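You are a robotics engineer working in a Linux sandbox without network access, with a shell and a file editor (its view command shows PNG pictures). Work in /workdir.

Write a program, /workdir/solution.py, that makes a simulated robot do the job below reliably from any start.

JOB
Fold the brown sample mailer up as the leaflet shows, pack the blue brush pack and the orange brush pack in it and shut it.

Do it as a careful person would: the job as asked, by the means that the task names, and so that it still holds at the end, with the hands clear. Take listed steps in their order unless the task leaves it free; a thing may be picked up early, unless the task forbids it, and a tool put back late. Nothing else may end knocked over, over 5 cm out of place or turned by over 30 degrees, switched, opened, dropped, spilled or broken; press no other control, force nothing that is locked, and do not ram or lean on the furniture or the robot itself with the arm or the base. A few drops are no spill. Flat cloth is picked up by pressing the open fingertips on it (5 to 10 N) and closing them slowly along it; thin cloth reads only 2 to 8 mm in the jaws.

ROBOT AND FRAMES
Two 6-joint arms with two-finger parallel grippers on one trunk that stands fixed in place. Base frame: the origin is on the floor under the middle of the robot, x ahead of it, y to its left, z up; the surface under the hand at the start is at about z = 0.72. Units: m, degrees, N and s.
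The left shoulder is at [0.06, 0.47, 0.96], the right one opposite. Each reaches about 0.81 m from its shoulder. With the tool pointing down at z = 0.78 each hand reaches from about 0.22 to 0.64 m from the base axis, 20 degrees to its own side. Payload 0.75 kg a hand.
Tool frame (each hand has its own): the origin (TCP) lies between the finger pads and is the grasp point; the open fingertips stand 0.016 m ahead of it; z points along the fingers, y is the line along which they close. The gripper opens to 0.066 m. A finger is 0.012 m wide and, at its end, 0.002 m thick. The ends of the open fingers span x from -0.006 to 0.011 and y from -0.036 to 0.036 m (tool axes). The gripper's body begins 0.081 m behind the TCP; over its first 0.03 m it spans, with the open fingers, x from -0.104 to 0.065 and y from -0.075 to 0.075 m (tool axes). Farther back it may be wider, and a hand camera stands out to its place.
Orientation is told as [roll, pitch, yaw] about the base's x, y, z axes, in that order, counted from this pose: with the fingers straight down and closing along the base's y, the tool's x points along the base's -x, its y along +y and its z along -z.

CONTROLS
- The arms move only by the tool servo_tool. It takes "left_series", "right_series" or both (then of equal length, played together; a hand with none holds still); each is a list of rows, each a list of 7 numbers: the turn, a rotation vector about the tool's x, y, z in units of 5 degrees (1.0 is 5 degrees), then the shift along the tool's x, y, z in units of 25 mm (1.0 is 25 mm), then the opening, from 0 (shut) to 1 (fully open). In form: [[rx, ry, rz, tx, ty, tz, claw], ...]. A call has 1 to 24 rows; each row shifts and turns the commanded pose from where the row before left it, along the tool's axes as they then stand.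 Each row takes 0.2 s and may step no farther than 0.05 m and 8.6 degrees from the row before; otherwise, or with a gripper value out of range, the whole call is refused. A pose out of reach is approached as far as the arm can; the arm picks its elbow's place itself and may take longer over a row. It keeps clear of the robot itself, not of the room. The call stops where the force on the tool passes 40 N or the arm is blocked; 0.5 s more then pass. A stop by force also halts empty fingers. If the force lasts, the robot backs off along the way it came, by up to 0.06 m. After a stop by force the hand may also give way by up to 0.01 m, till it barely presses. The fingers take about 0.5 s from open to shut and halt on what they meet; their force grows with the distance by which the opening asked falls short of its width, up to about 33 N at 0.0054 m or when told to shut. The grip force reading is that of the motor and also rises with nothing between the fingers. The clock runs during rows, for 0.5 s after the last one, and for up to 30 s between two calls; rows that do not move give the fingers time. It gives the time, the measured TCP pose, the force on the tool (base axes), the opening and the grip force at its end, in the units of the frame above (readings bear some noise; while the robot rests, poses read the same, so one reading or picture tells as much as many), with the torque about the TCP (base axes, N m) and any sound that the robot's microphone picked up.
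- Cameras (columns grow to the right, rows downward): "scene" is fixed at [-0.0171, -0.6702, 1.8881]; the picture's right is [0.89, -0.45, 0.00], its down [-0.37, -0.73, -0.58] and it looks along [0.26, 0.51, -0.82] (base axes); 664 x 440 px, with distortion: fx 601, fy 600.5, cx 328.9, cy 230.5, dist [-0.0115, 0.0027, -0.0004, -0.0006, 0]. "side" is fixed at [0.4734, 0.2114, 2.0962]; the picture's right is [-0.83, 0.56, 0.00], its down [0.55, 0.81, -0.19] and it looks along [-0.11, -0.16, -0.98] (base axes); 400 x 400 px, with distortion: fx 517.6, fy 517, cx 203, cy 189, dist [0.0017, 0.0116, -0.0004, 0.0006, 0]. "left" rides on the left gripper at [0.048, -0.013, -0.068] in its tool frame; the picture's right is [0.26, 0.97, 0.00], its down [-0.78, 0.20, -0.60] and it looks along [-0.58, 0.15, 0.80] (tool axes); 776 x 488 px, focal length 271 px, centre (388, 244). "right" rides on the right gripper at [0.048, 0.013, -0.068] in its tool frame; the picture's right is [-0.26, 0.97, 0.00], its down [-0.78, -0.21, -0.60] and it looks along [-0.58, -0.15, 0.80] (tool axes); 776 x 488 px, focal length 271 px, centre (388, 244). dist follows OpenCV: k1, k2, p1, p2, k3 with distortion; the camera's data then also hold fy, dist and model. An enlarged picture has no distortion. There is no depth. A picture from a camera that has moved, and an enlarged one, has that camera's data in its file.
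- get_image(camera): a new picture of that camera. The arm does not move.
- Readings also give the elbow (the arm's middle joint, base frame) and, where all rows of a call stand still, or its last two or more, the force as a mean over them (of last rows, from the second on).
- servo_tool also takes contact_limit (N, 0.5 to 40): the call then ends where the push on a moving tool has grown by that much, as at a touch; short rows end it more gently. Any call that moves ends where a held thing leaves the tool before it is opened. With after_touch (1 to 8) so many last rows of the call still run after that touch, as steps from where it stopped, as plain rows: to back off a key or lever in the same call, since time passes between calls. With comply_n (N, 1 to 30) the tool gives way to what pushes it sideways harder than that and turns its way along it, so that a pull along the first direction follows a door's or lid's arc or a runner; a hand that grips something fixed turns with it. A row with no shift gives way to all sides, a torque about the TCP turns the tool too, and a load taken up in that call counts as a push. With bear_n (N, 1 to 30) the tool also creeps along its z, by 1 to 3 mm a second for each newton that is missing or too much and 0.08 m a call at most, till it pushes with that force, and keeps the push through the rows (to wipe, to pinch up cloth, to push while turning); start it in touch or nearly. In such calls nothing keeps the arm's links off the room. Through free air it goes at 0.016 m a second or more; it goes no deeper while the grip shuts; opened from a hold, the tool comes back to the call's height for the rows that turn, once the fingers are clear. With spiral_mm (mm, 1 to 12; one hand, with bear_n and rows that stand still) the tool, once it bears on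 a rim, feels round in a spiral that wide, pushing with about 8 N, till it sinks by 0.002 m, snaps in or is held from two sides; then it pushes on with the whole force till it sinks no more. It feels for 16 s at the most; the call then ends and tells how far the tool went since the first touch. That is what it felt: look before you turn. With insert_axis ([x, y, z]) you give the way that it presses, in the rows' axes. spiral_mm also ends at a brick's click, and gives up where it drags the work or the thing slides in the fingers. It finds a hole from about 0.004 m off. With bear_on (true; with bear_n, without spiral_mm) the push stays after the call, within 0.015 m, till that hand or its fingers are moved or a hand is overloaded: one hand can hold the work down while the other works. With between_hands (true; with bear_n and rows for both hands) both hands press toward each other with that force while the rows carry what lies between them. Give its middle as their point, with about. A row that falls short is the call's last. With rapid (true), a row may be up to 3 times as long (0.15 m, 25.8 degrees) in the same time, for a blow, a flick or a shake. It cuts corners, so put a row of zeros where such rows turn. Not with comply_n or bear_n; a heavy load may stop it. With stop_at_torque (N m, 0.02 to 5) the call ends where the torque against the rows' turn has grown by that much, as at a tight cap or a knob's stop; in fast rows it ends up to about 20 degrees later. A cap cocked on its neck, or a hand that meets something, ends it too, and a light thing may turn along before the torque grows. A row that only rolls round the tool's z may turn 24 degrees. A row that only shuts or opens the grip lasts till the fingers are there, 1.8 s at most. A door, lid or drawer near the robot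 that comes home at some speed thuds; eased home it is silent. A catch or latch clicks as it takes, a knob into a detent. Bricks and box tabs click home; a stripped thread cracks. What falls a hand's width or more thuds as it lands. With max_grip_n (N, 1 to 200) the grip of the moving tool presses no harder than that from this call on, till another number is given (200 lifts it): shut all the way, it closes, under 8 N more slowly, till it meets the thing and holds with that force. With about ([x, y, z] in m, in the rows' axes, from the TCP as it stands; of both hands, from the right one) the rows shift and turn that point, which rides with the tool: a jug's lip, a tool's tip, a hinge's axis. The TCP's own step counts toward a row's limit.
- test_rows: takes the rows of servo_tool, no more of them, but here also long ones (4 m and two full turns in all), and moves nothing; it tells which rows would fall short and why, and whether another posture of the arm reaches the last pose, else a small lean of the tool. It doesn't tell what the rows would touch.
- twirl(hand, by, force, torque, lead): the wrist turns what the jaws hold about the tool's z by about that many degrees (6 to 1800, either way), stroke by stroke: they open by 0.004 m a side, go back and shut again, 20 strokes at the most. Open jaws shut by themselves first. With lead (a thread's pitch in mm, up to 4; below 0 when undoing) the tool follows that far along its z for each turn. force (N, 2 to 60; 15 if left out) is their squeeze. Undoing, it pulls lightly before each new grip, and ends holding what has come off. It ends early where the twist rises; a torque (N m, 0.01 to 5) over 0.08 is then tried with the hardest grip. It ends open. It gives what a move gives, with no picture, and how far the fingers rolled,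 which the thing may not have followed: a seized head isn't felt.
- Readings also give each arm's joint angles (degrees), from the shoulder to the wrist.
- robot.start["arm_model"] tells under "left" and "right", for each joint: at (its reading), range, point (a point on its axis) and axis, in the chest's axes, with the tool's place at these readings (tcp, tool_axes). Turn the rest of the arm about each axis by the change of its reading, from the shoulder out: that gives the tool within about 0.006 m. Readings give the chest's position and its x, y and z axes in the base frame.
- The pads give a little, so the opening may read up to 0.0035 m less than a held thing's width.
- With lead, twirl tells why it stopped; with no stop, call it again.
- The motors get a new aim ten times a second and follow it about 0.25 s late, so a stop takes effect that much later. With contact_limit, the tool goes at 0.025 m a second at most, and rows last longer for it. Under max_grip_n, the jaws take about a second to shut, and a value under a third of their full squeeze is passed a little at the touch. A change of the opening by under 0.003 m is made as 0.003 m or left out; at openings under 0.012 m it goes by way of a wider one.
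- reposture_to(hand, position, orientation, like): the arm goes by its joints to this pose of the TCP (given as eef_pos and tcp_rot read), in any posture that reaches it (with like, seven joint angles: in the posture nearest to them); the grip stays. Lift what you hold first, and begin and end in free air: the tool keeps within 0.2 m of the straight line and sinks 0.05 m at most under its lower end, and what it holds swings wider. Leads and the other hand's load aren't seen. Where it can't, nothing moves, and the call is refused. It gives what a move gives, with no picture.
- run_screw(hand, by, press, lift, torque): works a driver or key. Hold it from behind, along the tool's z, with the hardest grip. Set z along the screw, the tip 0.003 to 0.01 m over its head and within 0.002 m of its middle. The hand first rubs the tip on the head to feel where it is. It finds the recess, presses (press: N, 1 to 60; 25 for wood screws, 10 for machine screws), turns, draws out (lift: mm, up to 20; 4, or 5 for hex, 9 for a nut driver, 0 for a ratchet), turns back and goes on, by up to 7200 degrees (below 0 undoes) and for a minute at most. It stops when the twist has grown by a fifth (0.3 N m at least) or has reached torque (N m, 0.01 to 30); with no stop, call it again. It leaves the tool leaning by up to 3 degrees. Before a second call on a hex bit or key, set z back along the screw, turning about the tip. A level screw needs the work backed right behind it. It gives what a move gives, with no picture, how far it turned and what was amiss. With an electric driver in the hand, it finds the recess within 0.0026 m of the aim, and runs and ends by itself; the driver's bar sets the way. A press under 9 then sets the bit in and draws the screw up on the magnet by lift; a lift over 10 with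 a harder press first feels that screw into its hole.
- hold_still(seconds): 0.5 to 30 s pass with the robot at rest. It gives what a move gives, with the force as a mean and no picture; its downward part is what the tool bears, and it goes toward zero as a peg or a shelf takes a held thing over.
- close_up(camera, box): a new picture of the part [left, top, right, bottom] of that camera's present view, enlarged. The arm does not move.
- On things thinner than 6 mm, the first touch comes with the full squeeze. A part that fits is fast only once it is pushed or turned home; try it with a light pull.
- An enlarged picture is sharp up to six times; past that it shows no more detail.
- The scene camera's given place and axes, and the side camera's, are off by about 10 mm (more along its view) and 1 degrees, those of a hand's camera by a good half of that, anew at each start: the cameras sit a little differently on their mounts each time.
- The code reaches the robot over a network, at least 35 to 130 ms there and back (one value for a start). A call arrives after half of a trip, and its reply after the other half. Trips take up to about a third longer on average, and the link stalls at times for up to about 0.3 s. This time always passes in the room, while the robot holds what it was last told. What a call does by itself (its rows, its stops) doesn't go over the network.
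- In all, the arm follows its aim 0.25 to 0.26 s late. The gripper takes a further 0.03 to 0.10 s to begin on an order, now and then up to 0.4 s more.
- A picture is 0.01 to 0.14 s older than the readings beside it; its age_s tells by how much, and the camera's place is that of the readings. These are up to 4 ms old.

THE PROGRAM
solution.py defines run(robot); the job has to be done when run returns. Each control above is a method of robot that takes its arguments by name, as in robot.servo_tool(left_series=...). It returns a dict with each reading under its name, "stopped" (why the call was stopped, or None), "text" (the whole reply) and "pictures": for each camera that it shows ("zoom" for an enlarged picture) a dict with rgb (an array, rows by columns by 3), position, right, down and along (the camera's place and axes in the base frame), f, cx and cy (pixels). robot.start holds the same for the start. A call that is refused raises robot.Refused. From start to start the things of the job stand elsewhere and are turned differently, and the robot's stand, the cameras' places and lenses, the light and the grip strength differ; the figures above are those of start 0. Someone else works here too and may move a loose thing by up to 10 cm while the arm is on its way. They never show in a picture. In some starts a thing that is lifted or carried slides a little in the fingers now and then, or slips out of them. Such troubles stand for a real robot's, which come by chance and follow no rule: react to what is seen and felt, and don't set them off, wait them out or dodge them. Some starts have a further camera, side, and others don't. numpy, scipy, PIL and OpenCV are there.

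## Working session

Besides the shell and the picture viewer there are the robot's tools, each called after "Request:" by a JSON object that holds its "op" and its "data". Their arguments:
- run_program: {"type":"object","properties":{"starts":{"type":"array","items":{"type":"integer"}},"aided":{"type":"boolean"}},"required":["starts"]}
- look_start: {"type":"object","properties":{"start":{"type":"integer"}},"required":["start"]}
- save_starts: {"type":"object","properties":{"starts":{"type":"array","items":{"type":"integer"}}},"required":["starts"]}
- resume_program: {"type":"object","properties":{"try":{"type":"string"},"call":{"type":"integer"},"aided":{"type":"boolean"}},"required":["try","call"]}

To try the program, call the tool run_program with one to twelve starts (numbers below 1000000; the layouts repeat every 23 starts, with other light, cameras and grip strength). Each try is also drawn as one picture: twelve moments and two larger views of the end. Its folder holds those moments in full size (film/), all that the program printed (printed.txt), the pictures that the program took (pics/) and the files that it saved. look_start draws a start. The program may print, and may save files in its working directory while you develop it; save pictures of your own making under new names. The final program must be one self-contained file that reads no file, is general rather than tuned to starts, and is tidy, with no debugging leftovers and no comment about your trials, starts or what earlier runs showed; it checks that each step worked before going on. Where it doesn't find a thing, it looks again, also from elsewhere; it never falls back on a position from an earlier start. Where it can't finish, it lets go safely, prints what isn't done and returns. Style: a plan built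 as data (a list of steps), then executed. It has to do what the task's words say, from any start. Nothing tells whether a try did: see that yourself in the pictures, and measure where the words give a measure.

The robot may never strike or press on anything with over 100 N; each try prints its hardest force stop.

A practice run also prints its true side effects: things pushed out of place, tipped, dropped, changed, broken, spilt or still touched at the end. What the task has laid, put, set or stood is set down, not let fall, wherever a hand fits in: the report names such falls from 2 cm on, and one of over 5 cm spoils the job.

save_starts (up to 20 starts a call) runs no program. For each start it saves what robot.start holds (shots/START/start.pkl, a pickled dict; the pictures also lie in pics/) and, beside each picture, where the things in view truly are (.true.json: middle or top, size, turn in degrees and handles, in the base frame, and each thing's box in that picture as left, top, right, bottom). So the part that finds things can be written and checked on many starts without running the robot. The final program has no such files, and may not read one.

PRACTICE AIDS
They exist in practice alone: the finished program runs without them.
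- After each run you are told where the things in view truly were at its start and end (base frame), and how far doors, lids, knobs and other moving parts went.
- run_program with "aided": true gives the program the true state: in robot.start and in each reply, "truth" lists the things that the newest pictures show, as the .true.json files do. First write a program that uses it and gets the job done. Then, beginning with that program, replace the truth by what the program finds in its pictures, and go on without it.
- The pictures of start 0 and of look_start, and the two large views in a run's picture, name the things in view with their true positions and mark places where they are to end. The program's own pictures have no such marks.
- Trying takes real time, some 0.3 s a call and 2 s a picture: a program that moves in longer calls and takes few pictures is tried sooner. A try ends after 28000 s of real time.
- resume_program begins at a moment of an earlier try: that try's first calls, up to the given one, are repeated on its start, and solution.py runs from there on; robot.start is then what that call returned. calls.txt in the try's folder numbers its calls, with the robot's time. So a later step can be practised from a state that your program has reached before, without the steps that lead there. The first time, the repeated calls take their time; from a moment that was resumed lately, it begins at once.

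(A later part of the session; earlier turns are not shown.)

View /tmp/sheet.png

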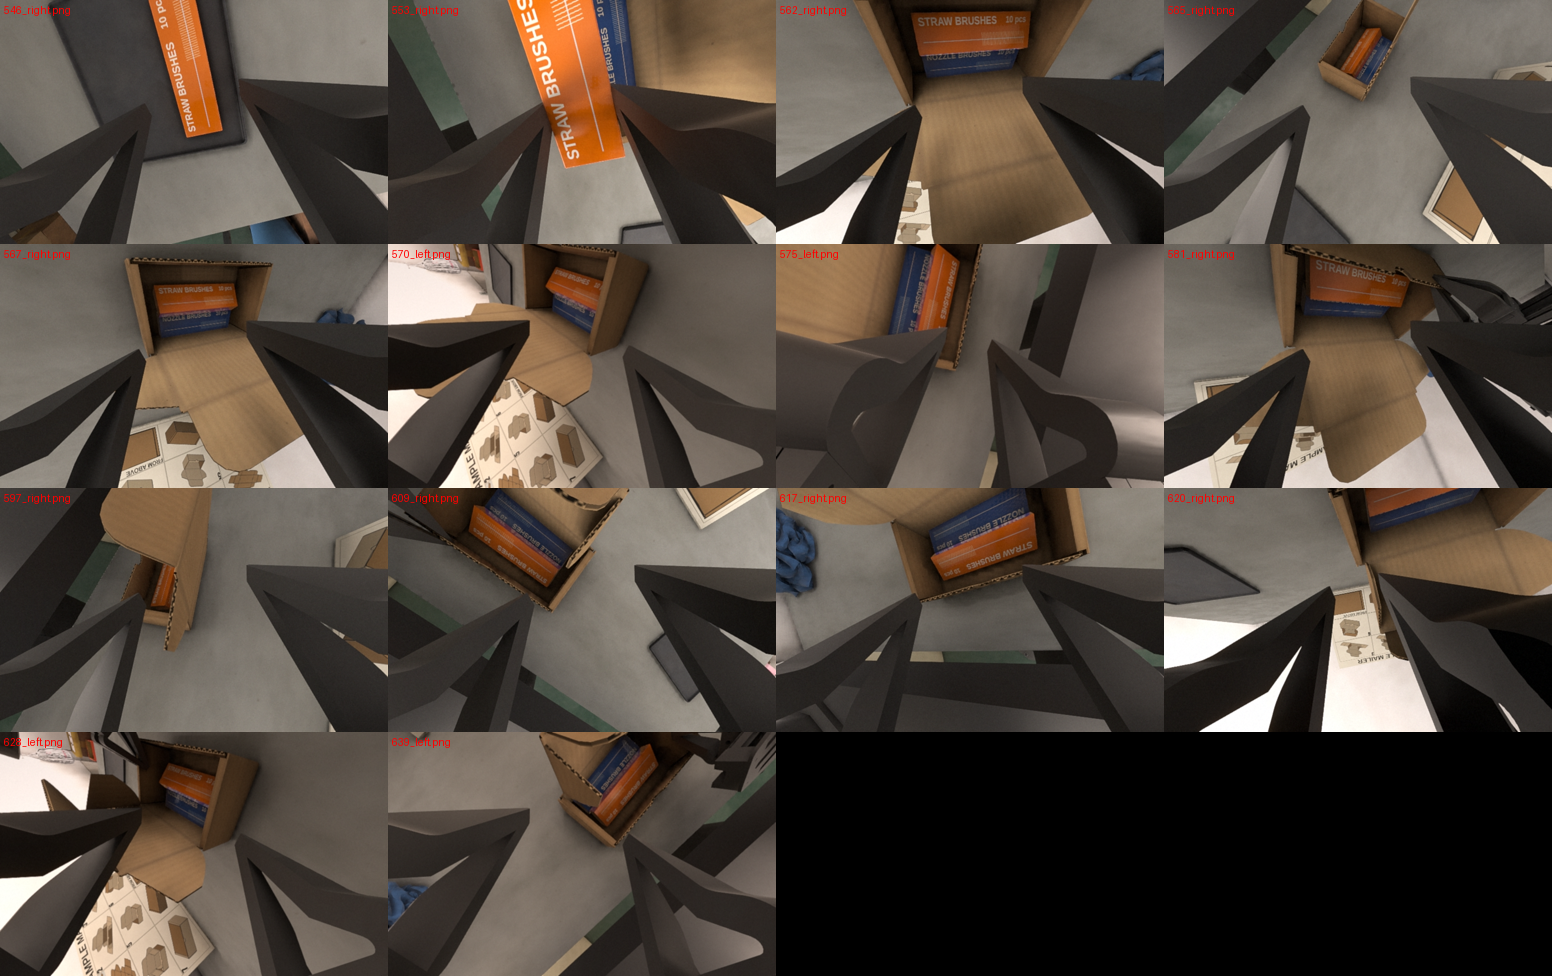

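```bash
cd /workdir/dev; mkdir -p bak6; cp lib0.py kin.py model.py motion.py plan.py see.py look.py fit.py track.py packs.py steps.py main.py build.py bak6/; sed -n 1,270p steps.py
```

```text
## Common moves
# Shoulder and elbow angles at which a hand is out of the way.
HOME={'left':np.array([5,-15,105.]),'right':np.array([30,-5,95.])}
def home(b,*hands):
    """take hands up and aside"""
    for h in hands:
        if abs(b.arm[h].qg[:3]-HOME[h]).max()>3: travel(b,h,np.r_[HOME[h],b.arm[h].qg[3:]])
def hover(b,h,goal,rise,back=0):
    """travel to a pose above a waypoint and behind it (mm)"""
    p,R,width,q=goal; travel(b,h,b.arm[h].joints(p-R[:,2]*back/1000+UPWARD*rise/1000,R,q),width)
def approach(b,h,goal,rise,back=0):
    """come down to a waypoint, once a mailer that no hand holds is seen to be in its place"""
    hover(b,h,goal,rise,back); p,R,width,_=goal
    if not b.holder: glance(b,h)
    b.move(h,[(p-R[:,2]*back/1000,R,width)]*(back>0)+[goal],step=0.02,free=True)
def leave(b,h,rise,back=0):
    """draw a hand back along its fingers, then up (mm)"""
    b.bear(h,0); b.move(h,[b.here(h,back=back)]*(back>0)+[b.here(h,(0,0,rise),back)],step=0.02)
def shut_jaws(way):
    """the same waypoints with the jaws told to shut"""
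    return [(p,R,0,*q) for p,R,_,*q in way]
def outline(angles,below=0.035):
    """the cut edges near the table (m, mailer frame)"""
    Rs,ts=panel_frames(angles); P=np.einsum('nij,nj->ni',Rs[S_PANEL],S_POINT)+ts[S_PANEL]
    return P[(S_HINGE<0)&(P[:,2]<below),:2]
def pose_of(b):
    """the mailer's x, y and yaw"""
    return np.array([*b.c[:2],rv(b.M)[2]])
def set_pose(b,pose):
    """take the mailer to lie at this x, y and yaw"""
    b.M,b.c=turned(pose)
def tray_gap(b,P):
    """how far sets of points keep from the tray"""
    q=(P-b.tray[:2])@ex([0,0,b.tray[2]])[:2,:2]
    return np.linalg.norm(np.maximum(abs(q)-[0.085,0.095],0),axis=-1).min(-1)
def leeway(b,h,stations,places):
    """for each place of the mailer, the degrees that the joints have to spare in the pose that serves best at all stations"""
    M=ex(places[:,2:]*UPWARD); c=np.c_[places[:,:2],np.full(len(places),TABLE)]
    def spare(p,R):
        p=c[:,None]+(p-b.c)@b.M@M.transpose(0,2,1)
        return room(b,h,p.reshape(-1,3),(M[:,None]@b.M.T@R).reshape(-1,3,3))[1].reshape(2,len(places),-1)
    return np.min([spare(*station[:2]) for station in stations],axis=0).max((0,2))
def find_place(b,P,best,scale,needs,apart=0.016):
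    """a route for an outline to a clear place near the best one, at which the hands reach what they need"""
    start=pose_of(b); gap=min(apart-0.001,tray_gap(b,placed(P,start))-0.002)
    grid=np.stack(np.meshgrid(np.arange(0.3,0.45,0.005),np.arange(0,0.36,0.01),np.arange(-39,19,3)),-1).reshape(-1,3); cost=(((grid-best)/scale)**2).sum(1); grid=grid*[1,1,RAD]
    spread=lambda P:grid[:,None,:2]+P@ex(grid[:,2:]*UPWARD)[:,:2,:2].transpose(0,2,1); Q=spread(P); x=Q[...,0]; floor=spread(np.array(PANELS['floor'][3])/1000)
    clear=np.nonzero((x.min(1)>0.178)&(x.max(1)<b.span[1]+0.003)&(floor[...,0].min(1)>b.span[0]-0.015)&(tray_gap(b,Q)>apart)&(tray_gap(b,(Q+grid[:,None,:2])/2)>0))[0]
    if not len(clear): raise Short('no place for the mailer')
    near=clear[np.argsort(cost[clear])[:2000]]; spare=np.array([leeway(b,h,stations,grid[near]) for h,stations in needs])
    k=(cost[near]+((np.maximum(11-spare,0)/2)**2+40*(spare<2)).sum(0)).argmin(); goal=grid[near[k]]; b.note('   place %s spare %s'%((goal*[1,1,57.3]).round(3),spare[:,k].round()))
    for y in np.arange(goal[1],0.4,0.01):
        via=np.array([goal[0],y,goal[2]])
        if all(tray_gap(b,placed(P,start+(via-start)*u))>gap for u in np.linspace(0,1,15)): break
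    return [p+(q-p)*u for p,q in ((start,via),(via,goal)) for u in np.arange(1,7)/6 if np.abs(q-p).max()>1e-3]
def carry(b,h,route,force=2):
    """slide the held mailer along a route"""
    home(b,OTHER[h]); p,R=b.arm[h].goal; p,R=(p-b.c)@b.M,b.M.T@R; b.target=route[-1] if route else pose_of(b); b.bear(h,force)
    if route: b.move(h,[(c+M@p,M@R,0) for M,c in map(turned,route)],step=0.015,ang=3)
    set_pose(b,b.target); b.note('carried to %s'%(pose_of(b)*[1,1,57.3]).round(3),h)
def arrived(b):
    """whether the mailer was seen where it was carried to"""
    return b.target is not None and (abs(pose_of(b)-b.target)<np.array([0.02,0.025,8*RAD])*(1+0.3*b.attempt)).all()
## Finding the work
# Where the cameras look first (x, y, yaw); nothing is grasped before it has been seen.
LOOK_FOR_MAILER,LOOK_FOR_TRAY=(0.38,0.2,0),(0.47,-0.2,0)
def note_room(b):
    """take the strip of table that the flat blank spans as the room to work in; the leaflet stands behind it"""
    x=placed(outline({}),pose_of(b))[:,0]; b.span=x.min(),x.max()+0.008; b.leaflet=x.max()+0.015,b.c[1]
def find_blank(b):
    """look over the table with either hand till the flat mailer is seen"""
    seen=[]; middle=b.c
    for h,aside in (('left',0),('right',-0.1),('left',0.15),('right',-0.3)):
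        seen.append(gaze(b,h,patch(middle+[0,aside,0],(0.18,0.26)),(0.4,0.46,0.52),seen)); view=seen[-1]
        pose,match,share=locate(view,view.brown,OUTLINES,TABLE,middle+[0,aside,0],0.22,np.arange(-60,61,3)*RAD,0.006); b.note('   blank %s %.2f %.2f'%((pose*[1,1,57.3]).round(3),match,share))
        if match>0.7 and share>0.4: set_pose(b,pose); return note_room(b)
        home(b,h)
    raise Short('the flat mailer is not to be seen')
def survey(b):
    """find the flat mailer and the tray, and calibrate both arms on the mailer"""
    b.ang=dict.fromkeys(HINGES,0); b.seen=None; b.tray=np.array(LOOK_FOR_TRAY); set_pose(b,LOOK_FOR_MAILER); b.leaflet=b.c[0]+0.14,b.c[1]
    for h,a in b.arm.items(): a.cal=np.zeros(12); a.shots=[]; a.cast=None; b.swing(h,np.r_[HOME[h],0,90,45]); b.jaws(h,66)
    find_blank(b)
    for h in HANDS: gather(b,h,7); note_room(b); home(b,h)
    locate_tray(b); home(b,'right'); gather(b,'left',1); note_room(b); b.compare()
    if shots_apart(b)>6+2*b.attempt: raise Short('the pictures of the mailer disagree')
    b.seen=state_of(b)
## The front and back walls
def astride(b,hinge,out,r,roll,width,z=0,most=8):
    """a station with one fingertip at a hinge and the hand rolled away from the panel"""
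    hinge,out=np.array([*hinge,0.]),np.array([*out,0.])
    return leaned(b,hinge+out*r+UPWARD*(2.7+2*sin(max(roll,0))+z),UPWARD*cos(roll)-out*sin(roll),-out*cos(roll)-UPWARD*sin(roll),width,dict.fromkeys(('front','fearL','fearR'),0),most=most,scale=8)
def unbite(b,h):
    """slip the jaws off a panel that they have squeezed up"""
    a=b.arm[h]; a.goal=a.pose; a.qg=a.q.copy(); a.claw=max(0,a.width-2); b.bear(h,0)
    b.move(h,[b.here(h,(0,0,2)),b.here(h,(0,0,5)),b.here(h,(0,0,9),0,min(66,a.claw+9)),b.here(h,(0,0,14),8,66),b.here(h,(0,0,18),22,66)]); b.note('let go',h)
def lever(b,h,hinge,out,length,top=48,most=8):
    """stand one fingertip behind a flat panel's hinge, squeeze its free edge with the other and roll the hand"""
    r=-2.5; wide=length+4-r; lean=-np.degrees(2.5/wide); at=lambda *v:astride(b,hinge,out,r,*v,most=most)
    way=steer(b,h,[at(lean,wide,5),at(lean,wide,-0.5)]+[at(a,length-r-1) for a in np.linspace(0,top,5)[1:]],rigid=True)
    approach(b,h,way[0],60); b.settle(h); b.move(h,way[1:2],step=0.002)
    b.press(h,(0,0,-20),1); b.note('pressed',h); b.jaws(h,0,18); b.note('bite',h)
    b.move(h,shut_jaws(way[2:]),step=0.004,ang=2,resume=False); b.note('rolled',h); b.wait(2); unbite(b,h)
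def creasing(b,hinge):
    """the stations at which one finger, the other standing on the floor, folds the pinched front wall far over"""
    return [astride(b,hinge,(-1,0),*v) for v in ((-2,0,3),(-2,0,50),(-4,0,56,6),(-19,0,66,6),(-19,0,66),(-19,0,40),(-19,10,26),(-19,26,21),(-19,44,11))]
def crimp(b,h,hinge,route):
    """close the jaws astride the lifted front wall till it stands pinched between them; while it is low, lever it higher first"""
    a=b.arm[h]; out=(-1,0); wide=min(66,62.4*cos(b.ang['front'])+10); at=lambda *v:astride(b,hinge,out,-2,*v)
    later=carried(b,at(0,0),route[2::3])+[s for station in creasing(b,hinge)[2::3] for s in carried(b,station,route[-1:])]
    way=steer(b,h,[at(0,wide,z) for z in (35,5)]+[at(roll,wide) for roll in range(0,45,11)]+later,rigid=True)
    approach(b,h,way[0],40); b.move(h,way[1:2],free=True); b.settle(h); b.move(h,way[2:3],step=0.002); b.press(h,(0,0,-8),1); b.note('pressed',h)
    def opened(w,width): p,R=w[:2]; return p-R[:,1]*np.sign(R[:,1]@b.M@[*out,0])*(wide-width)/2000,R,width
    if b.ang['front']<34:
        span=wide-11; b.move(h,[opened(way[2],span-3)],step=0.004,resume=False,max_grip_n=14); b.note('bite',h); span=a.width
        b.move(h,[(*opened(w,span)[:2],span-4) for w in way[3:7]],step=0.004,ang=2,resume=False); b.note('rolled',h); b.wait(2)
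        b.move(h,[opened(w,wide) for w in way[6:1:-1]],step=0.006,resume=False); b.note('back',h)
    for w in way[2:7]:
        was=np.inf
        while a.width<was-2.5:
            was=a.width; b.move(h,[opened(w,max(0,was-7))],step=0.004,ang=3,resume=False,max_grip_n=20); b.note('crimp',h)
            if a.width<6: b.jaws(h,0,30); b.move(h,[opened(way[2],0)]); return True
    b.wait(2); unbite(b,h); return False
def nudge(b,h,far):
    """push the flat blank away from the robot by its thumb notch"""
    at=lambda X,z:leaned(b,np.array([X,0,z]),np.array([sin(24),0,cos(24)]),np.array([0,1.,0]),0,{},most=8)
    way=steer(b,h,[at(-115,8),at(-115,1),at(-109+far,1)],rigid=True)
    approach(b,h,way[0],60); b.settle(h,0.002); b.move(h,way[1:2],step=0.003); b.press(h,(0,0,-3),1); b.note('down',h)
    b.move(h,[b.here(h,(6+far,0,0))],step=0.004); b.note('nudged',h); b.move(h,[b.here(h,(-3,0,4))]); leave(b,h,60); b.c=b.c+b.M[:,0]*far/1000; look(b,h)
def front_wall(b,h):
    """lever the front wall off the table, pinch it upright, slide the blank clear by it and crease it"""
    hinge=-51.5,-42 if pose_of(b)[2]>0 else 42; notch=(-51.5,0),(-1,0)
    for _ in range(3):
        lack=max(0.185-(p[:,None]+BODY@R.transpose(0,2,1))[...,0].min(1).max() for p,R,*_ in (astride(b,*notch,-2.5,-2.5,60),astride(b,hinge,(-1,0),-2,0,66)))
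        if lack>0: nudge(b,h,min(1000*lack+4,18))
    b.span=b.span[0],max(b.span[1],placed(outline({}),pose_of(b))[:,0].max()); route=lambda:find_place(b,outline({'front':85}),(0.345,0.18,-3),(0.02,0.03,4),[(h,[astride(b,hinge,(-1,0),-2,0,60,most=0)])])
    for _ in range(6):
        if b.ang['front']<14: lever(b,h,*notch,53.5,most=16)
        elif crimp(b,h,hinge,route()): break
        leave(b,h,50); b.ang['front']=max(b.ang['front'],24); look(b,h,'front')
    else: raise Short('the front wall does not come up')
    b.note('pinched',h,az=90,el=10); carry(b,h,route(),1); b.bear(h,6); b.c=b.c+b.M[:,0]*(b.finger(h,(1,0,0))[0]+50.2)/1000
    way=steer(b,h,creasing(b,hinge),holding=True)
    b.move(h,way[:2]); b.bear(h,0); b.move(h,way[2:5],step=0.006); b.press(h,(0,0,-10),1)
    b.move(h,way[5:],step=0.006,ang=3,max_grip_n=28); b.note('over',h,az=90,el=10); b.wait(4)
    b.move(h,way[:4:-1]); b.note('off',h); leave(b,h,110); b.ang['front']=80; look(b,h,'front',views=2)
def pin(b,h):
    """pin the blank to the table by its right flap"""
    approach(b,h,(*b.tip((20,-203,9),(0.2,-0.55,0.8),(0,1,0)),np.array([50,40,90,0,60,0])),90); b.settle(h,0.002)
    b.move(h,[b.here(h,(0,0,-4))],step=0.003); b.press(h,(0,0,-12))
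def lift_ear(b,h):
    """lever a back ear off the table, as a handle for the back wall"""
    lever(b,h,(80,90),(0,1),48,44); leave(b,h,100); b.ang['bearL']=24; look(b,h,'bearL')
def flipped(h,w):
    """a waypoint with the joint angles of the flipped wrist"""
    q=ik(h,*w[:2],True)
    if q is None: raise Short('out of reach for the %s arm'%h)
    return *w,q
def raise_back(b,h):
    """take the lifted ear and swing the back wall up by it"""
    out=(1,0,0); fork=lambda a,d,z,up,w=66:b.on('bearL',{'bearL':a},(97,90+d,z),(sin(15),cos(15)*cos(up),cos(15)*sin(up)),out,w,(0,0,-1))
    approach(b,h,flipped(h,fork(15,68,-9,28)),90); b.settle(h); b.note('before',h)
    b.move(h,[fork(18,36,-6,26),fork(32,34,-3,14),fork(46,30,-1.5,0),fork(46,16,-1.5,0),fork(46,16,-1.5,0,14)],step=0.006)
    b.jaws(h,0,28); b.note('ear gripped',h); b.bear(h,2)
    roll=lambda th:b.on('bearL',{'back':th,'bearL':np.interp(th,[0,45,85],[46,33,0])},(97,106,0),(sin(15),cos(15),0),out)
    if b.arm[h].width>1.2: b.move(h,[roll(th) for th in np.linspace(0,104,15)[1:]]); b.note('roll',h); b.wait(2); b.move(h,[roll(th) for th in (90,80,70,60)]); b.ang.update(back=52,bearL=12)
    b.bear(h,0); b.jaws(h,40); b.note('rest',h); leave(b,h,60,40); look(b,h,'back','bearL')
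def press_back(b,h):
    """take the back wall by its edge and press it far over, so that it springs back to upright"""
    out=(1,0,0); under=(0,0,-1); deep=lambda th,y=81,w=0:b.on('back',{'back':th},(109,y,0),(sin(25),cos(25),0),out,w); start=b.ang['back']
    approach(b,h,flipped(h,deep(start,150,44)),40); b.move(h,[deep(start,81,44)]); b.jaws(h,0,28); b.note('wall gripped',h)
    if not 1<b.arm[h].width<7: raise Short('the back wall is not in the jaws')
    b.bear(h,2); b.move(h,[deep(th) for th in np.linspace(start,120,9)[1:]]); b.note('roll',h,az=90,el=30)
    def push(th,r,u):
        lag=u*(th-112); n=np.array([-sin(lag),0,-cos(lag)]); along=np.array([cos(lag),0,-sin(lag)])
        return b.on('back',{'back':th},(51.5+r,81,-1.35),along*sin(25+5*u)+np.array([0,cos(25),0])+n*0.15*u,along,3+u*47,under)
    b.move(h,[push(122,56,0.5),push(124,54,1)],step=0.003); b.note('open',h,az=90,el=5)
    b.move(h,[push(130,52,1),push(136,50.5,1),push(141,50,1)],step=0.004); b.note('push',h)
    b.press(h,b.M@[-4,0,-20]); b.note('pressed',h,az=90,el=5); b.wait(5); b.bear(h,0)
    back=lambda th:b.on('back',{'back':th},(98,81,-1.35),(sin(25),cos(25),-0.1),out,50,under)
    b.arm[h].claw=55; b.move(h,[(*w[:2],55) for w in (push(126,48,1),back(112),back(100),back(88),back(75))]); b.note('off',h)
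    leave(b,h,90,80); b.ang.update(back=82,bearL=0,bearR=-4); look(b,h,'back','lid','front',views=2)
## Holding the mailer and sliding it about
def front_grip(b,h,width=0,shift=0):
    """a station for holding the upright front wall near its end"""
    s=SIDE[h]; leans=[(t,m) for t in range(4,37,8) for m in (s,-s)]
    ways=[b.tip(point('front',{'front':88},(-95.5-0.45*max(t-20,0),s*(56-0.25*max(t-20,0)),-shift)),(-cos(t)*cos(88),s*sin(t),cos(t)*sin(88)),(0,m,0),width) for t,m in leans]
    return np.array([w[0] for w in ways]),np.array([w[1] for w in ways]),width,{'front':0},(),np.array([((t-20)/10)**2+4*(m!=s) for t,m in leans])
def borne(station):
    """the station that the arm is sent to when it bears down at another"""
    return station[0]-UPWARD*0.012,station[1],0,dict.fromkeys(HINGES,0),(),0
def tipped(b,p,R):
    """what poses become when the mailer is tipped up about its back edge"""
    edge=b.c+b.M@[0.0515,0,0]; turn=ex(b.M[:,1]*18*RAD)
    return edge+(p-edge)@turn.T,turn@R
def front_need(b,h,tipping=False):
    """what a hand has to reach to hold the front wall, and perhaps to tip the mailer up by it"""
    grip=front_grip(b,h); p,R=grip[:2]
    return h,[(p-R[:,:,2]*0.033,R),borne(grip)]+[tipped(b,p,R)]*tipping
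def tips_next(b,h):
    """whether a hand that takes the front wall will have to tip the mailer, for the other to raise a flat side wall"""
    return b.ang[chain(OTHER[h])[0]]<32 and b.ang['fearL']>75
def take_front(b,h):
    """hold the mailer by its front wall, clear of where it and the lid's flaps will go"""
    grip=front_grip(b,h); out=62*cos(b.ang['front'])
    later=[(*grip[:3],{'front':0,'lid':6,'tuck':112 if b.ang['tuck']<50 else 70},(),0)]*(len(b.latched)==2)+[(*tipped(b,*grip[:2]),*borne(grip)[2:])]*int(tips_next(b,h))
    way=steer(b,h,[front_grip(b,h,np.clip(2*out+18,30,66),max(0,out-25)),grip,borne(grip)]+later,rigid=True)
    approach(b,h,way[0],60,30); b.jaws(h,0); b.note('front gripped',h)
    if not 1<b.arm[h].width<7: raise Short('the front wall is not in the jaws')
    b.bear(h,2); b.move(h,way[1:2]); b.ang['front']=88
def lid_grip(b,h,back,Y,width):
    """a station for holding the lid by its side, just above the back wall"""
    A={'back':back,'lid':0}; station=beside(b,h,'lid',A,point('lid',A,(130,SIDE[h]*Y,0)),width,None,range(1,42,8),15)
    return (*station[:3],{'back':0,'lid':0,'sway':(back,)},(),station[5])
def take_lid(b,h):
    """hold the mailer by its upright lid, clear of where it may be carried"""
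    start=b.ang['back']+b.ang['lid']; held=89 if b.latched else 80; grip=lid_grip(b,h,held,60,0)
    way=steer(b,h,[lid_grip(b,h,start,150,44),lid_grip(b,h,start,60,44),grip]+carried(b,grip,ear_place(b)[2::3]),rigid=True)
    approach(b,h,way[0],40); b.move(h,way[1:2],step=0.015); b.jaws(h,0); b.note('lid gripped',h)
    if not 1<b.arm[h].width<7: raise Short('the lid is not in the jaws')
    b.bear(h,2); b.move(h,way[2:3]); b.ang['back']=held-b.ang['lid']
def take_side(b,h):
    """hold the mailer by a finished side wall, leaning away from the lid"""
    s=SIDE[h]; body=np.array([-sin(26),0,cos(26)]); at=lambda width,back=0:leaned(b,np.array([-14,s*(90+width/2),46])+body*back,body,np.array([0,s,0]),width,dict.fromkeys(chain(h)+[k+'ear'+h[0].upper() for k in 'fb'],0),most=20,step=4)
    way=steer(b,h,[at(30,45),at(30),borne(at(10)),at(10)],rigid=True)
    approach(b,h,way[0],30,20); b.move(h,way[1:2]); b.jaws(h,0,20); b.note('side gripped',h,az=200)
    if not 5<b.arm[h].width<17: raise Short('the side wall is not in the jaws')
def bear_down(b,h):
    """press the held mailer on the table"""
    b.bear(h,10); b.move(h,[b.here(h)])
# A way to hold the mailer: the hand, how it takes hold, and how far (mm) it draws back to let go.
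Hold=namedtuple('Hold','hand take back')
HOLDS={'pin':Hold('right',pin,0),'side':Hold('right',take_side,65),**{h+' lid':Hold(h,take_lid,95) for h in HANDS},**{h+' front':Hold(h,take_front,40) for h in HANDS}}
def let_go(b):
    """end the hold on the mailer"""
    h,take,back=HOLDS[b.holder]; b.bear(h,0)
    if back: b.move(h,[b.here(h,width=30)])
    leave(b,h,85,back)
    if take is take_front and not b.latched: b.ang['front']=84
    home(b,h); b.holder=None
def hold_by(b,holder):
    """change over to this way of holding the mailer: pinned flat, by a wall or the lid, or not at all"""
    if b.holder and (b.holder!=holder or holder!='pin' and b.arm[HOLDS[holder].hand].width<0.8): let_go(b)
    if b.holder==holder: return
    h,take,_=HOLDS[holder]; home(b,OTHER[h])
    if take is not pin: look(b,h,'back' if take is take_lid else 'front')
    take(b,h); b.holder=holder
    if take is not pin: bear_down(b,h); look(b,OTHER[h],'back')
def ear_needs(b,e):
    """what the right hand has to reach to turn its front (-1) or back (1) ear"""
    R=b.M@np.array([tilted(t,az)@attitude(UPWARD,np.array([cos(r),sin(r),0])) for t in (40,60) for az in (-80,-110) for r in range(0,360,90)])
    return [('right',[(b.c+(b.M@P-R@[4,0,16])/1000,R)]) for P in ((e*84,-158,48),(e*37,-56,28))]
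def ear_place(b):
    """a route to where the right hand can turn its back ear and hold the mailer for the left ears"""
    return find_place(b,outline(b.ang),(0.355,0.12,-3),(0.03,0.03,8),[*ear_needs(b,1),front_need(b,'right'),('right',[lid_grip(b,'right',80,60,0)])])
def flap_place(b):
    """a route to where the right hand can turn its front ear and get under its side flap"""
    flap=[flap_finger(b,'right',-1,P,up,66) for P,up in (((-24,-255,13),45),((6,-100,76),26),((6,-260,85),34))]
    return find_place(b,outline(b.ang),(0.355,0.12,0),(0.03,0.03,6),[*ear_needs(b,-1),front_need(b,'left',True),('right',flap)])
def wall_place(b):
    """a route to where the right hand reaches its side wall well, once that is raised"""
    P=np.vstack([outline(b.ang,0.008),block(np.linspace(-0.05,0.05,11),(-0.096,),(0,))[:,:2]])
    return find_place(b,P,(0.345,0.05,3),(0.02,0.04,8),[front_need(b,'left'),front_need(b,'right',True),('right',[wall_jaws(b,'right',21,-6,8,most=20)])],0.008)
def pack_place(b):
    """a route to where the tray is clear of the lid"""
    return find_place(b,outline(b.ang,0.008),(0.355,0.155,3),(0.02,0.03,6),[front_need(b,h) for h in HANDS],0.008)
def slide(b,h,place):
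    """carry the held mailer to a place and see that it got there"""
    carry(b,h,place(b)); bear_down(b,h); look(b,OTHER[h],'back')
## The ears and the side walls
```

```bash
cd /workdir/dev; sed -n 271,522p steps.py; cat main.py
```

```text
def turn_ear(b,h,wall):
    """push an ear in with the fingertips, far past square, and let it come back"""
    s=SIDE[h]; e=1 if wall=='back' else -1; panel=wall[0]+'ear'+h[0].upper(); start=b.ang[panel]
    def at(a,gap=0,rise=0):
        P=point(panel,{**b.ang,panel:a},(e*78,s*np.interp(a,[25,70],[129 if wall=='back' else 124,128]),-4.5-gap))
        return poke(b,P+UPWARD*rise,{panel:a},[panel])
    way=steer(b,h,[poke(b,np.array([e*84,s*158,48]),{},[panel]),at(start,12,4)]+[at(a) for a in np.linspace(start,157+4*min(b.attempt,2),9)]+[at(a) for a in (130,105,86)]+[at(86,14,4),poke(b,np.array([e*15,s*140,55]),{panel:86},[panel])])
    approach(b,h,way[0],60); b.note('start',h)
    b.move(h,way[1:11],step=0.012,ang=6); b.note('ear in',h,az=90*s,el=50,half=0.17); b.wait(4)
    b.move(h,way[11:],step=0.02,ang=7); leave(b,h,55); b.note('ear done',h); b.ang[panel]=91; look(b,h,panel,wall)
def chain(h):
    """the panels of a hand's side wall, from the floor outward"""
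    return [k+h[0].upper() for k in ('outer','top','inner')]
def on_flap(h,r,*angles,X=6):
    """a point under the inner wall when the side wall's hinges stand at these angles"""
    return point(chain(h)[2],dict(zip(chain(h),angles)),(X,SIDE[h]*r,-1.35))
def flap_finger(b,h,which,P,up,width):
    """a station for the upper (1) or lower (-1) finger of a hand that comes from the side"""
    s=SIDE[h]; return leaned(b,np.array(P,float),np.array([0,s*cos(up),sin(up)]),which*np.array([0,-s*sin(up),cos(up)]),width,dict.fromkeys(chain(h),0),most=32)
def raise_wall(b,h):
    """tip the mailer with the holding hand, get a finger under the side flap and lift the outer wall"""
    s=SIDE[h]; g=OTHER[h]; finger=lambda *v:flap_finger(b,h,-1,*v); level=b.arm[g].goal
    enter=[finger((-24,s*y,z),45,66) for y,z in ((241,13),(208,11))]
    rise=[finger(on_flap(h,r,*A),up,66) for r,A,up in ((172,(12,1,1),42),(168,(30,2,1),38),(170,(50,3,2),32),(174,(72,4,3),28),(180,(90,9,6),26))]
    way=steer(b,h,enter+rise+[finger((6,s*y,z),up,66) for y,z,up in ((150,68,26),(215,60,30),(240,75,34))])
    b.bear(g,0); b.move(g,[(*tipped(b,*level),0)]); approach(b,h,way[0],50,10); b.note('before',h)
    b.move(h,way[1:2],step=0.008); b.note('in',h); b.bear(g,10); b.move(g,[(*level,0)])
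    b.move(h,way[2:7],step=0.008); b.note('up',h); b.wait(2); b.move(h,way[7:],step=0.016); leave(b,h,70); b.note('raised',h); b.ang[chain(h)[0]]=47; look(b,h,chain(h)[0])
def square(b,h):
    """push the back wall upright by the lid and let it come back slowly, so that its ears lie low"""
    s=SIDE[h]; start=b.ang['back']+b.ang['lid']
    def at(a,gap=0,out=0): A={'back':min(a-b.ang['lid'],91),'lid':max(a-91,b.ang['lid'])}; return poke(b,point('lid',A,(208,s*(68+out),-3-gap)),A,['lid','tuck','wing'+h[0].upper()])
    way=steer(b,h,[at(start,22,25),at(start,14),at(90),at(99),at(90),at(80),at(80,10,25)],rigid=True)
    approach(b,h,way[0],40,20); b.move(h,way[1:4],step=0.012); b.note('pushed',h,az=90,el=10); b.wait(1)
    b.move(h,way[4:6],step=0.005); b.move(h,way[6:]); leave(b,h,40,20); b.ang['back']=84; look(b,h,'back')
def wall_jaws(b,h,low,lean,width,outer=90,most=36):
    """a station with the outer fingertip on the outer wall and the jaws across the rolled wall"""
    s=SIDE[h]; n=h[0].upper(); P=point('outer'+n,{'outer'+n:outer},(4,s*(92+low),-1.35+min(0,lean)*0.2)); lean+=90-outer
    return leaned(b,P,np.array([0,s*sin(lean),cos(lean)]),np.array([0,s*cos(lean),-sin(lean)]),width,dict.fromkeys(chain(h)+['fear'+n,'bear'+n],0),most=most,step=4,pivot=20)
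def wring(b,h):
    """pinch the double wall and lean the hand inward, which shears the inner wall down till its tab clicks"""
    s=SIDE[h]; g=OTHER[h]; b.jaws(h,12); a=b.arm[h]; p,R=a.goal; level=b.arm[g].goal; y=R[:,1]*np.sign(R[:,1]@b.M[:,1]*s); pivot=p+(y*4-R[:,2]*14)/1000; foot=b.c+b.M[:,1]*s*0.095
    def about(at,t,p,R): turn=ex(b.M[:,0]*s*t*RAD); return at+turn@(p-at),turn@R
    for t in (12,18,20):
        leant=about(pivot,t,p-y*(30*sin(max(t-6,0)))/2000,R); options=[about(foot,-tip,*leant) for tip in range(t+1)]
        tip=int(np.argmax(room_near(b,h,*map(np.array,zip(*options)),a.qg)[1][:t+1]>3)); b.jaws(h,0,18)
        if tip: b.bear(g,0)
        b.move(h,[(*options[tip],0)],step=0.004,ang=3,other=tip and [(*about(foot,-tip,*level),0)]); b.fine('wrung %d'%tip,h); b.jaws(h,a.width+6); b.fine('eased',h)
        if tip: b.bear(g,10); b.move(h,[(p,R,a.claw)],other=[(*level,0)])
        if 'click' in b.heard: break
        b.move(h,[(p,R,16)])
    b.move(h,[(p,R,32)])
def roll_wall(b,h):
    """roll the wall top and the inner wall over the ears, between the jaws"""
    s=SIDE[h]; X=4; finger=lambda *v:flap_finger(b,h,*v); on=lambda *v:on_flap(h,*v,X=X); jaws=lambda *v:wall_jaws(b,h,*v)
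    if b.ang['back']<84.5 or b.attempt or not b.latched: square(b,h)
    def pinch(bend,d,low,outer=90,slack=0):
        top=min(90,0.8*bend); y,z=(on(163+d,90,top,bend-top)-[0,s*94.6,low])[1:]; return jaws(low,np.degrees(np.arctan2(z,-s*y)),np.hypot(y,z)+slack,outer)
    outer,top,inner=[b.ang[k] for k in chain(h)]; fresh=top+inner<60
    if fresh:
        enter=[finger(-1,(X,s*250,35),36,32),finger(1,(X,s*205,58),36,32)]+[finger(1,on(192,*A),up,w) for A,up,w in (((48,3,2),32,36),((70,6,4),27,42),((88,12,8),22,46))]
        enter+=[pinch(*w) for w in ((45,30,52),(68,31,50),(90,32,44))]
    else: enter=[pinch(105,34,41,a,slack) for a,slack in ((outer-12,26),(outer,16),(72,8))]
    way=steer(b,h,enter+[pinch(*w) for w in ((105,34,41),(120,37,37),(135,41,31),(148,46,26))]+[jaws(21,-6,w) for w in (28,20,14,8)]); b.heard=''
    approach(b,h,way[0],*((70,10) if fresh else (30,40))); b.note('before',h)
    for part in (way[1:-8],way[-8:-3],way[-3:]): b.move(h,part,step=0.008,max_grip_n=200); b.fine('roll',h)
    wring(b,h); leave(b,h,50,50); b.note('side done',h,az=200)
    b.ang.update(zip(chain(h),(90,82,98) if 'click' in b.heard else (52,38,70))); look(b,h,*chain(h))
def latched(b,h):
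    """whether a side wall was seen to stand rolled in"""
    outer,top,inner=[b.ang[k] for k in chain(h)]
    if outer>80 and top+inner>155: b.latched.add(h); b.ang.update(zip(chain(h),(90,82,98)))
    return h in b.latched
## Packing
# A carried pack: its corners in the tool frame, and the waypoints back to where it lay.
Load=namedtuple('Load','corners way_back')
# Where a pack belongs (mm, mailer frame): its least X, its greatest offset in Y, and where and at what lean it is set down.
Berth=namedtuple('Berth','front aside place lean',defaults=(None,None))
def boxed(b,name):
    """the corners of a pack as last seen (mm, mailer frame)"""
    return (pack_corners(b.packs[name])-b.c)@b.M*1000
def packed(b,name,berth):
    """whether a pack was seen to lie inside, far enough from the front wall and from where the wings go"""
    if name not in b.packs: return False
    P=boxed(b,name)
    return (abs(P)<[58,90,58]).all() and abs(P[:,1].mean())<berth.aside+b.attempt and P[:,0].min()>berth.front-2*b.attempt
def pack_way(b,h,pack,place,lean,tilts,most):
    """the waypoints that take a pack to a place (mm, mailer frame), far end first and with the hand leaning away from the lid"""
    M=upright(pack.axes); wide=2*pack.half[0]
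    ways=[(M@ex([0,0,end*np.pi]),attitude(np.array([0,-sin(t),cos(t)]),np.array([0,m,0.])),ex([0,side*RAD,0]),ex([-tilt*RAD,0,0])@ex([0,-lean*RAD,0]),np.array([0,y,pack.half[2]-11]),((t-18)/18)**2+(side/4)**2+((tilt-tilts[0])/3)**2+((y+26)/12)**2)
          for end in (0,1) for t in range(6,most+1,8) for m in (1,-1) for side in (0,7,-7,14,-14) for tilt in tilts for y in (-26,-10)]
    E,R,S,T,grip,dislike=map(np.array,zip(*ways)); turn=lambda R,P:np.einsum('nij,nj->ni',R,P); low=abs(T[:,2])@pack.half
    pick=lambda rise,width:(pack.centre+turn(E,grip+UPWARD*(rise+abs(S[:,2,:1])*wide/4)-S@R@[4,0,16])/1000,E@S@R,width,{},(),dislike*(rise==0))
    put=lambda P:(b.c+(turn(T,grip-R@[4,0,16])+P+UPWARD*low[:,None])@b.M.T/1000,b.M@T@R,wide+6,{},(),0)
    aside=put((-20,-250,80)); lifted=pick(50 if (pack.centre-b.c)@b.M[:,1]<-0.15 else 95,wide)
    return steer(b,h,[pick(0,wide+20),lifted,(aside[0],*lifted[1:]),aside]+[put(np.add(place,over)) for over in ((-20,0,85),(-4,0,55),0)],keep=1200,rigid=True,turn=180)
def stopover(b):
    """a free place on the table between the hands (mm, mailer frame)"""
    places=block(range(-80,121,10),range(-420,-199,10),(1,)); room=block((-35,0,35),np.linspace(-75,75,7),(0,))
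    for place in places[np.argsort(np.linalg.norm(places-[-20,-250,0],axis=1))]:
        if tray_gap(b,placed((place+room)[:,:2]/1000,pose_of(b)))>0.012: return place
    raise Short('no free place on the table')
def two_tips(b,P,width):
    """a station for both fingertips, side by side along the packs, round a point inside the mailer"""
    return leaned(b,P+np.array([0,width/2,0]),np.array([-sin(12),0,cos(12)]),np.array([0,1.,0]),width,{},most=20,step=4)
def shove_pack(b,name,berth):
    """reach down astride the wall that a pack lies too near to, and push the pack off it with the back of the inner finger"""
    P=boxed(b,name); top=P[np.argsort(P[:,2])[4:]].mean(0); del b.packs[name]; forward=P[:,0].min()<berth.front; h='left' if forward or top[1]>0 else 'right'; home(b,OTHER[h])
    if forward: out,foot,wall,face,lean,panels=np.array([-1.,0,0]),(0,np.average(P[:,1],weights=np.exp(-P[:,0]/20)),12),50,-berth.front-6,0,['front','fearL','fearR']
    else: out,foot,wall,face,lean,panels=np.array([0,SIDE[h],0.]),(np.clip(top[0],-8,22),0,12),86,FLAT[1],26,chain(h)+[k+'ear'+h[0].upper() for k in 'fb']
    body=np.array([-sin(lean),0,cos(lean)]); end=face+2+0.43*(top[2]-12); at=lambda reach,rise:leaned(b,foot+out*reach+body*rise,body,-out,46,dict.fromkeys(panels,0),most=20,step=4,scale=10)
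    way=steer(b,h,[at(*v) for v in ((wall-15,70),(wall-15,42),(wall-1,32),(wall-1,0),(end,0),(end+4,0),(end+4,70))],rigid=True)
    approach(b,h,way[0],40); b.move(h,way[1:3]); b.settle(h); b.move(h,way[3:5],step=0.004); b.note('shoved',h,az=180,el=70); b.move(h,way[5:]); leave(b,h,30); look(b,h); locate_pack(b,h,name,b.c)
def carry_pack(b,h,name,way):
    """pick a pack up, if it is still in its place, and set it down at the end of its way"""
    a=b.arm[h]; pack=b.packs.pop(name); wide=2*pack.half[0]
    hover(b,h,way[0],60); b.want(name); worth,near=fit_pack(b,[snap(b,h)],name,pack); b.found(name,near,worth); turn=upright(near.axes)@upright(pack.axes).T
    if worth<0.3 or np.linalg.norm((near.centre-pack.centre)[:2])>0.012 or turn[0,0]<cos(10): raise Short('the %s has been moved'%name)
    way[:2]=[(np.r_[near.centre[:2],pack.centre[2]]+turn@(p-pack.centre),turn@R,*rest) for p,R,*rest in way[:2]]
    b.move(h,way[:1],step=0.015,free=True); b.jaws(h,0,18); b.note('pack gripped',h); p,R=a.pose; corners=(pack_corners(near)-p)@R
    for i,w in enumerate(way[1:],1):
        if not wide-6<a.width<wide+6: raise Short('the %s is not in the jaws'%name)
        b.load=Load(corners,shut_jaws(way[i-1::-1]))
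        if i==len(way)-2: glance(b,h)
        b.move(h,shut_jaws([w]),step=0.008 if i==len(way)-1 else 0.02,ang=7,resume=False)
    b.note('pack down',h,az=-90,el=10); b.load=None; b.send({h:[(a.qc,width) for width in wide+np.array([-3,1,5,8])]})
    b.move(h,[b.here(h,(0,0,25)),b.here(h,(-10,0,90))]); b.note('pack in',h,az=180,el=70)
def pack_in(b,h,name,berth):
    """bring a pack to its place in the mailer; where no grip serves at both ends, set it down on the table on the way"""
    look(b,h,'back','lid'); pack=locate_pack(b,h,name,b.packs[name].centre if name in b.packs else b.tray)
    if packed(b,name,berth): return
    if over_floor(b,pack): return shove_pack(b,name,berth)
    most=30 if b.attempt else 22
    try: way=pack_way(b,h,pack,berth.place,berth.lean,(4,),most)
    except NoWay:
        place=stopover(b); carry_pack(b,h,name,pack_way(b,h,pack,place,0,(0,),54))
        way=pack_way(b,h,locate_pack(b,h,name,b.c+b.M@place/1000),berth.place,berth.lean,(4,),most)
    carry_pack(b,h,name,way); look(b,h); locate_pack(b,h,name,b.c)
def push_back(b,h,name,berth):
    """push a pack against the back wall with two fingertips, aslant if it lies off the middle"""
    if name not in b.packs or b.attempt: locate_pack(b,h,name,b.c)
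    if packed(b,name,berth): return
    P=boxed(b,name); face=max(P[:,0].min(),-16); Y=P[:,1].mean()
    if face>berth.front: return shove_pack(b,name,berth)
    del b.packs[name]; at=lambda X,z,done=0:two_tips(b,(X,Y-done*np.clip(Y,face-13,13-face),z),44)
    way=steer(b,h,[at(face-12,72),at(face-11,40),at(face-10,13)]+[at(face-6+u*(13-face),13,u) for u in (0,0.5,1)]+[at(0,20,1),at(-8,75,1)],turn=20)
    approach(b,h,way[0],40); b.move(h,way[1:6],step=0.006); b.note('pushed',h,az=90,el=20); b.move(h,way[6:]); leave(b,h,30); look(b,h); locate_pack(b,h,name,b.c)
## The lid
def beside(b,h,panel,A,P,width,finger,leans,best,pushed=()):
    """a station for a hand that comes from the side with its jaws across a panel of the lid"""
    s=SIDE[h]; options=[(t,m) for t in leans for m in (1,-1)]; turn=panel_frames(A)[0][NAMES.index(panel)]
    ways=[b.tip(P,turn@(sin(t),s*cos(t),0),turn@(m*cos(t),-m*s*sin(t),0),width,None if finger is None else turn@(0,0,finger)) for t,m in options]
    return np.array([w[0] for w in ways]),np.array([w[1] for w in ways]),width,A,pushed,np.array([((t-best)/20)**2 for t,m in options])
def fold_tuck(b,h):
    """take the tuck flap by its edge and bend it over"""
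    s=SIDE[h]; back,lid,start=[b.ang[k] for k in ('back','lid','tuck')]
    def at(a,width=0,Y=60):
        A={'back':back,'tuck':a,'lid':lid+np.interp(a-start,[0,30],[0,4])}; station=beside(b,h,'tuck',A,point('tuck',A,(242,s*Y,0)),width,None,range(-16,49,8),8)
        return (*station[:3],{**A,'tuck':a+180},(),station[5])
    way=steer(b,h,[at(start,36,100),at(start,36)]+[at(a) for a in np.linspace(start,112+4*min(b.attempt,3),7)[1:]]+[at(66),at(66,30),at(66,30,100)],rigid=True)
    approach(b,h,way[0],30,20); b.move(h,way[1:2]); b.jaws(h,0,30); b.note('flap gripped',h,az=200)
    b.move(h,way[2:8],step=0.008,ang=6); b.note('flap folded',h,az=200); b.wait(3); b.move(h,way[8:],ang=6); leave(b,h,30,20); b.note('flap done',h); b.ang['tuck']=63; look(b,h,'tuck','lid')
def fold_wing(b,h):
    """push a wing in with one finger and squeeze it against the lid with the other behind"""
    s=SIDE[h]; name='wing'+h[0].upper(); back,lid,start=[b.ang[k] for k in ('back','lid',name)]
    def at(a,width=66,gap=0,out=0,give=0):
        A={'back':back,name:a,'lid':lid+give}; return beside(b,h,'lid',A,point(name,A,(172,s*(124+out),-2.5-gap)),width,1,range(-8,41,8),16,[name])
    push=[at(a,give=np.interp(a-start,[0,20,70,110],[0,6,6,0])*(start<60)) for a in np.linspace(start,128,7)]
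    way=steer(b,h,[at(start,gap=16,out=30),at(start,gap=14)]+push+[at(160,15.5-1.5*max(b.attempt-1,0)*(start>60)),at(120),at(90),at(90,gap=25)],rigid=True)
    approach(b,h,way[0],30,20); b.move(h,way[1:9]); b.note('wing in',h,az=90*s,el=60); b.move(h,way[9:10],step=0.005,max_grip_n=200); b.note('wing over',h,az=90*s,el=60); b.wait(5)
    b.move(h,way[10:12],step=0.006,ang=3); b.move(h,way[12:],step=0.015); leave(b,h,30,40); b.note('wing done',h); b.ang[name]=93; look(b,h,name,'lid')
def shut_lid(b,h):
    """take the lid and its flap between the fingers, bring them down with the flap inside the front wall, and press them home"""
    s=SIDE[h]; look(b,h,'lid','tuck'); lid,flap=b.ang['lid']+b.ang['back']-90,b.ang['tuck']
    def vee(lid,flap,gap=0,width=None,roll=0):
        A={'back':b.ang['back'],'lid':lid+90-b.ang['back'],'tuck':flap}; rear,front=point('lid',A,(182.1,s*45,-1.35)),point('tuck',A,(246.1,s*45,-1.35))
        across=ex([0,roll*RAD,0])@unit(rear-front); up=np.cross(across,[0,1.,0])
        return leaned(b,rear+up*gap,unit(up+[0,s,0]),across,width or np.linalg.norm(rear-front),A,['lid','tuck'],scale=30)
    fold=[vee(a,np.interp(a,[lid,max(44,lid+1)],[flap,114])) for a in np.linspace(lid,66,8)]; down=vee(90,90,0,66,45)
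    way=steer(b,h,[vee(lid,flap,25,66),vee(lid,flap,3,66),*fold,vee(68,100,0,50,10),vee(76,96,0,66,25),vee(84,92,0,66,36),down] if lid<72 else [vee(90,90,45,66,45),down])
    approach(b,h,way[0],30,20); b.move(h,way[1:3]); b.note('vee',h,az=90*s,el=5)
    for part in (way[3:10],way[10:]):
        if part: b.move(h,part,step=0.007,max_grip_n=200); b.note('shutting',h,az=-90*s,el=5)
    for force in (6,14,20):
        b.press(h,(0,0,-force),2); b.note('pressed',h); b.shut=b.finger(h,(1,0,0))[2]<70.5+0.5*b.attempt
        if b.shut: break
    b.wait(5); leave(b,h,60); b.note('shut',h,az=200); b.ang.update(lid=90,tuck=90); look(b,h,'lid','tuck',views=2); b.note('later',h)
## The plan and its execution
def back_off(b):
    """set a held pack back, open both hands and lift them clear"""
    for a in b.arm.values(): a.goal=a.pose; a.qg=a.q.copy(); a.cmd=a.rp,a.rR; a.qc=a.q.copy(); a.bear=np.zeros(3)
    acts=[lambda:b.move('right',b.load.way_back,step=0.015,ang=7,resume=False)] if b.load and b.arm['right'].width>10 else []
    for h in sorted(HANDS,key=lambda h:bool(b.holder) and h==HOLDS[b.holder].hand):
        low=b.arm[h].goal[0][2]<TABLE+0.25; acts+=[lambda h=h:b.jaws(h,min(66,b.arm[h].width+24))]
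        acts+=[lambda h=h:b.move(h,[b.here(h,back=40)]),lambda h=h:b.move(h,[b.here(h,(0,0,60))])]*int(low)+[lambda h=h:home(b,h)]
    for act in acts:
        try: act()
        except (Short,b.r.Refused) as why: print('  while backing off:',why)
    b.holder=b.load=None
# A step: its name, its action and arguments, how the mailer is held, the hinges it moves and the check that it is done.
Step=namedtuple('Step','what act args holder hinges done')
def past(**angles):
    """a check that hinges were seen beyond these angles"""
    return lambda b:all(b.ang[k]>a for k,a in angles.items())
def ear_step(h,wall):
    """the step that turns an ear in"""
    ear=wall[0]+'ear'+h[0].upper(); return Step('turn the %s %s ear in'%(h,wall),turn_ear,(h,wall),OTHER[h]+(' lid' if wall=='back' else ' front'),[ear],past(**{ear:84}))
def raise_step(h):
    """the step that raises an outer wall"""
    return Step('raise the %s outer wall'%h,raise_wall,(h,),OTHER[h]+' front',chain(h),past(**{chain(h)[0]:32}))
def roll_step(h):
    """the step that rolls a side wall in"""
    return Step('roll the %s wall in'%h,roll_wall,(h,),OTHER[h]+' front',chain(h),lambda b:latched(b,h))
def pack_step(what,act,h,name,berth):
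    """a step that brings a pack to its berth"""
    return Step(what%name,act,(h,name,berth),None,(),lambda b:packed(b,name,berth))
PLAN=[Step('find the mailer and the tray',survey,(),None,(),lambda b:b.seen is not None),
 Step('fold the front wall up',front_wall,('left',),None,['front'],past(front=70)),
 Step('lift a back ear',lift_ear,('left',),'pin',['bearL'],past(bearL=14)),
 Step('raise the back wall',raise_back,('left',),'pin',['back','bearL'],past(back=35)),
 Step('crease the back wall',press_back,('left',),'pin',['back'],lambda b:b.ang['back']>82-3*b.attempt),
 Step('bring the mailer near',slide,('left',ear_place),'left lid',(),arrived),
 ear_step('right','back'),ear_step('left','back'),ear_step('left','front'),
 Step('shift the mailer for its right side',slide,('left',flap_place),'left front',(),arrived),ear_step('right','front'),raise_step('right'),
 Step('draw the mailer near',slide,('left',wall_place),'left front',(),arrived),raise_step('left'),roll_step('left'),roll_step('right'),
 Step('make room for packing',slide,('left',pack_place),'left front',(),arrived),
 pack_step('pack the %s',pack_in,'right',PACKS[0],Berth(-17,13,(6,-2,4),24)),
 pack_step('push the %s to the back',push_back,'left',PACKS[0],Berth(8,6)),
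 pack_step('pack the %s',pack_in,'right',PACKS[1],Berth(-44,7,(-11,-3,4),12)),
 Step('fold the tuck flap',fold_tuck,('right',),'left front',['tuck'],lambda b:b.ang['tuck']>58-3*b.attempt),
 Step('fold the right wing',fold_wing,('right',),'left front',['wingR'],past(wingR=86)),
 Step('fold the left wing',fold_wing,('left',),'side',['wingL'],past(wingL=86)),
 Step('shut the lid',shut_lid,('left',),None,['lid','tuck'],lambda b:b.shut and b.ang['lid']>82 and b.ang['tuck']>75)]
def attempt(b,step):
    """do one step till its check is met; after a mishap, back off and look again, and bring the mailer back within reach"""
    slides=[other for other in PLAN[:PLAN.index(step)] if other.act is slide]; crowded=0; b.target=None
    for b.attempt in range(5):
        try:
            if b.astray:
                back_off(b)
                if b.seen is not None: look(b,HANDS[1-b.attempt%2],*step.hinges,'wingL','wingR',views=2)
                b.astray=False
                if step.done(b): return True
                if crowded and slides: hold_by(b,slides[-1].holder if crowded%2 else 'left lid'); slide(b,*slides[-1].args); b.target=None
            hold_by(b,step.holder)
            if step.args and not step.holder: home(b,OTHER[step.args[0]])
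            step.act(b,*step.args)
            if step.done(b): return True
            print('  not yet')
        except Exception as why:
            b.failed(why); print('  stopped:',why); b.astray=True; crowded=(crowded+1)*isinstance(why,NoWay)
    return False
def run(robot):
    """carry the plan out, step by step"""
    b=Rig(robot)
    for i,step in enumerate(PLAN):
        print(step.what)
        if not attempt(b,step):
            print('Not done:','; '.join(step.what for step in PLAN[i:])); return back_off(b)
    try: home(b,*HANDS)
    except (Short,robot.Refused): back_off(b)
    print('The mailer is packed and shut.')
```

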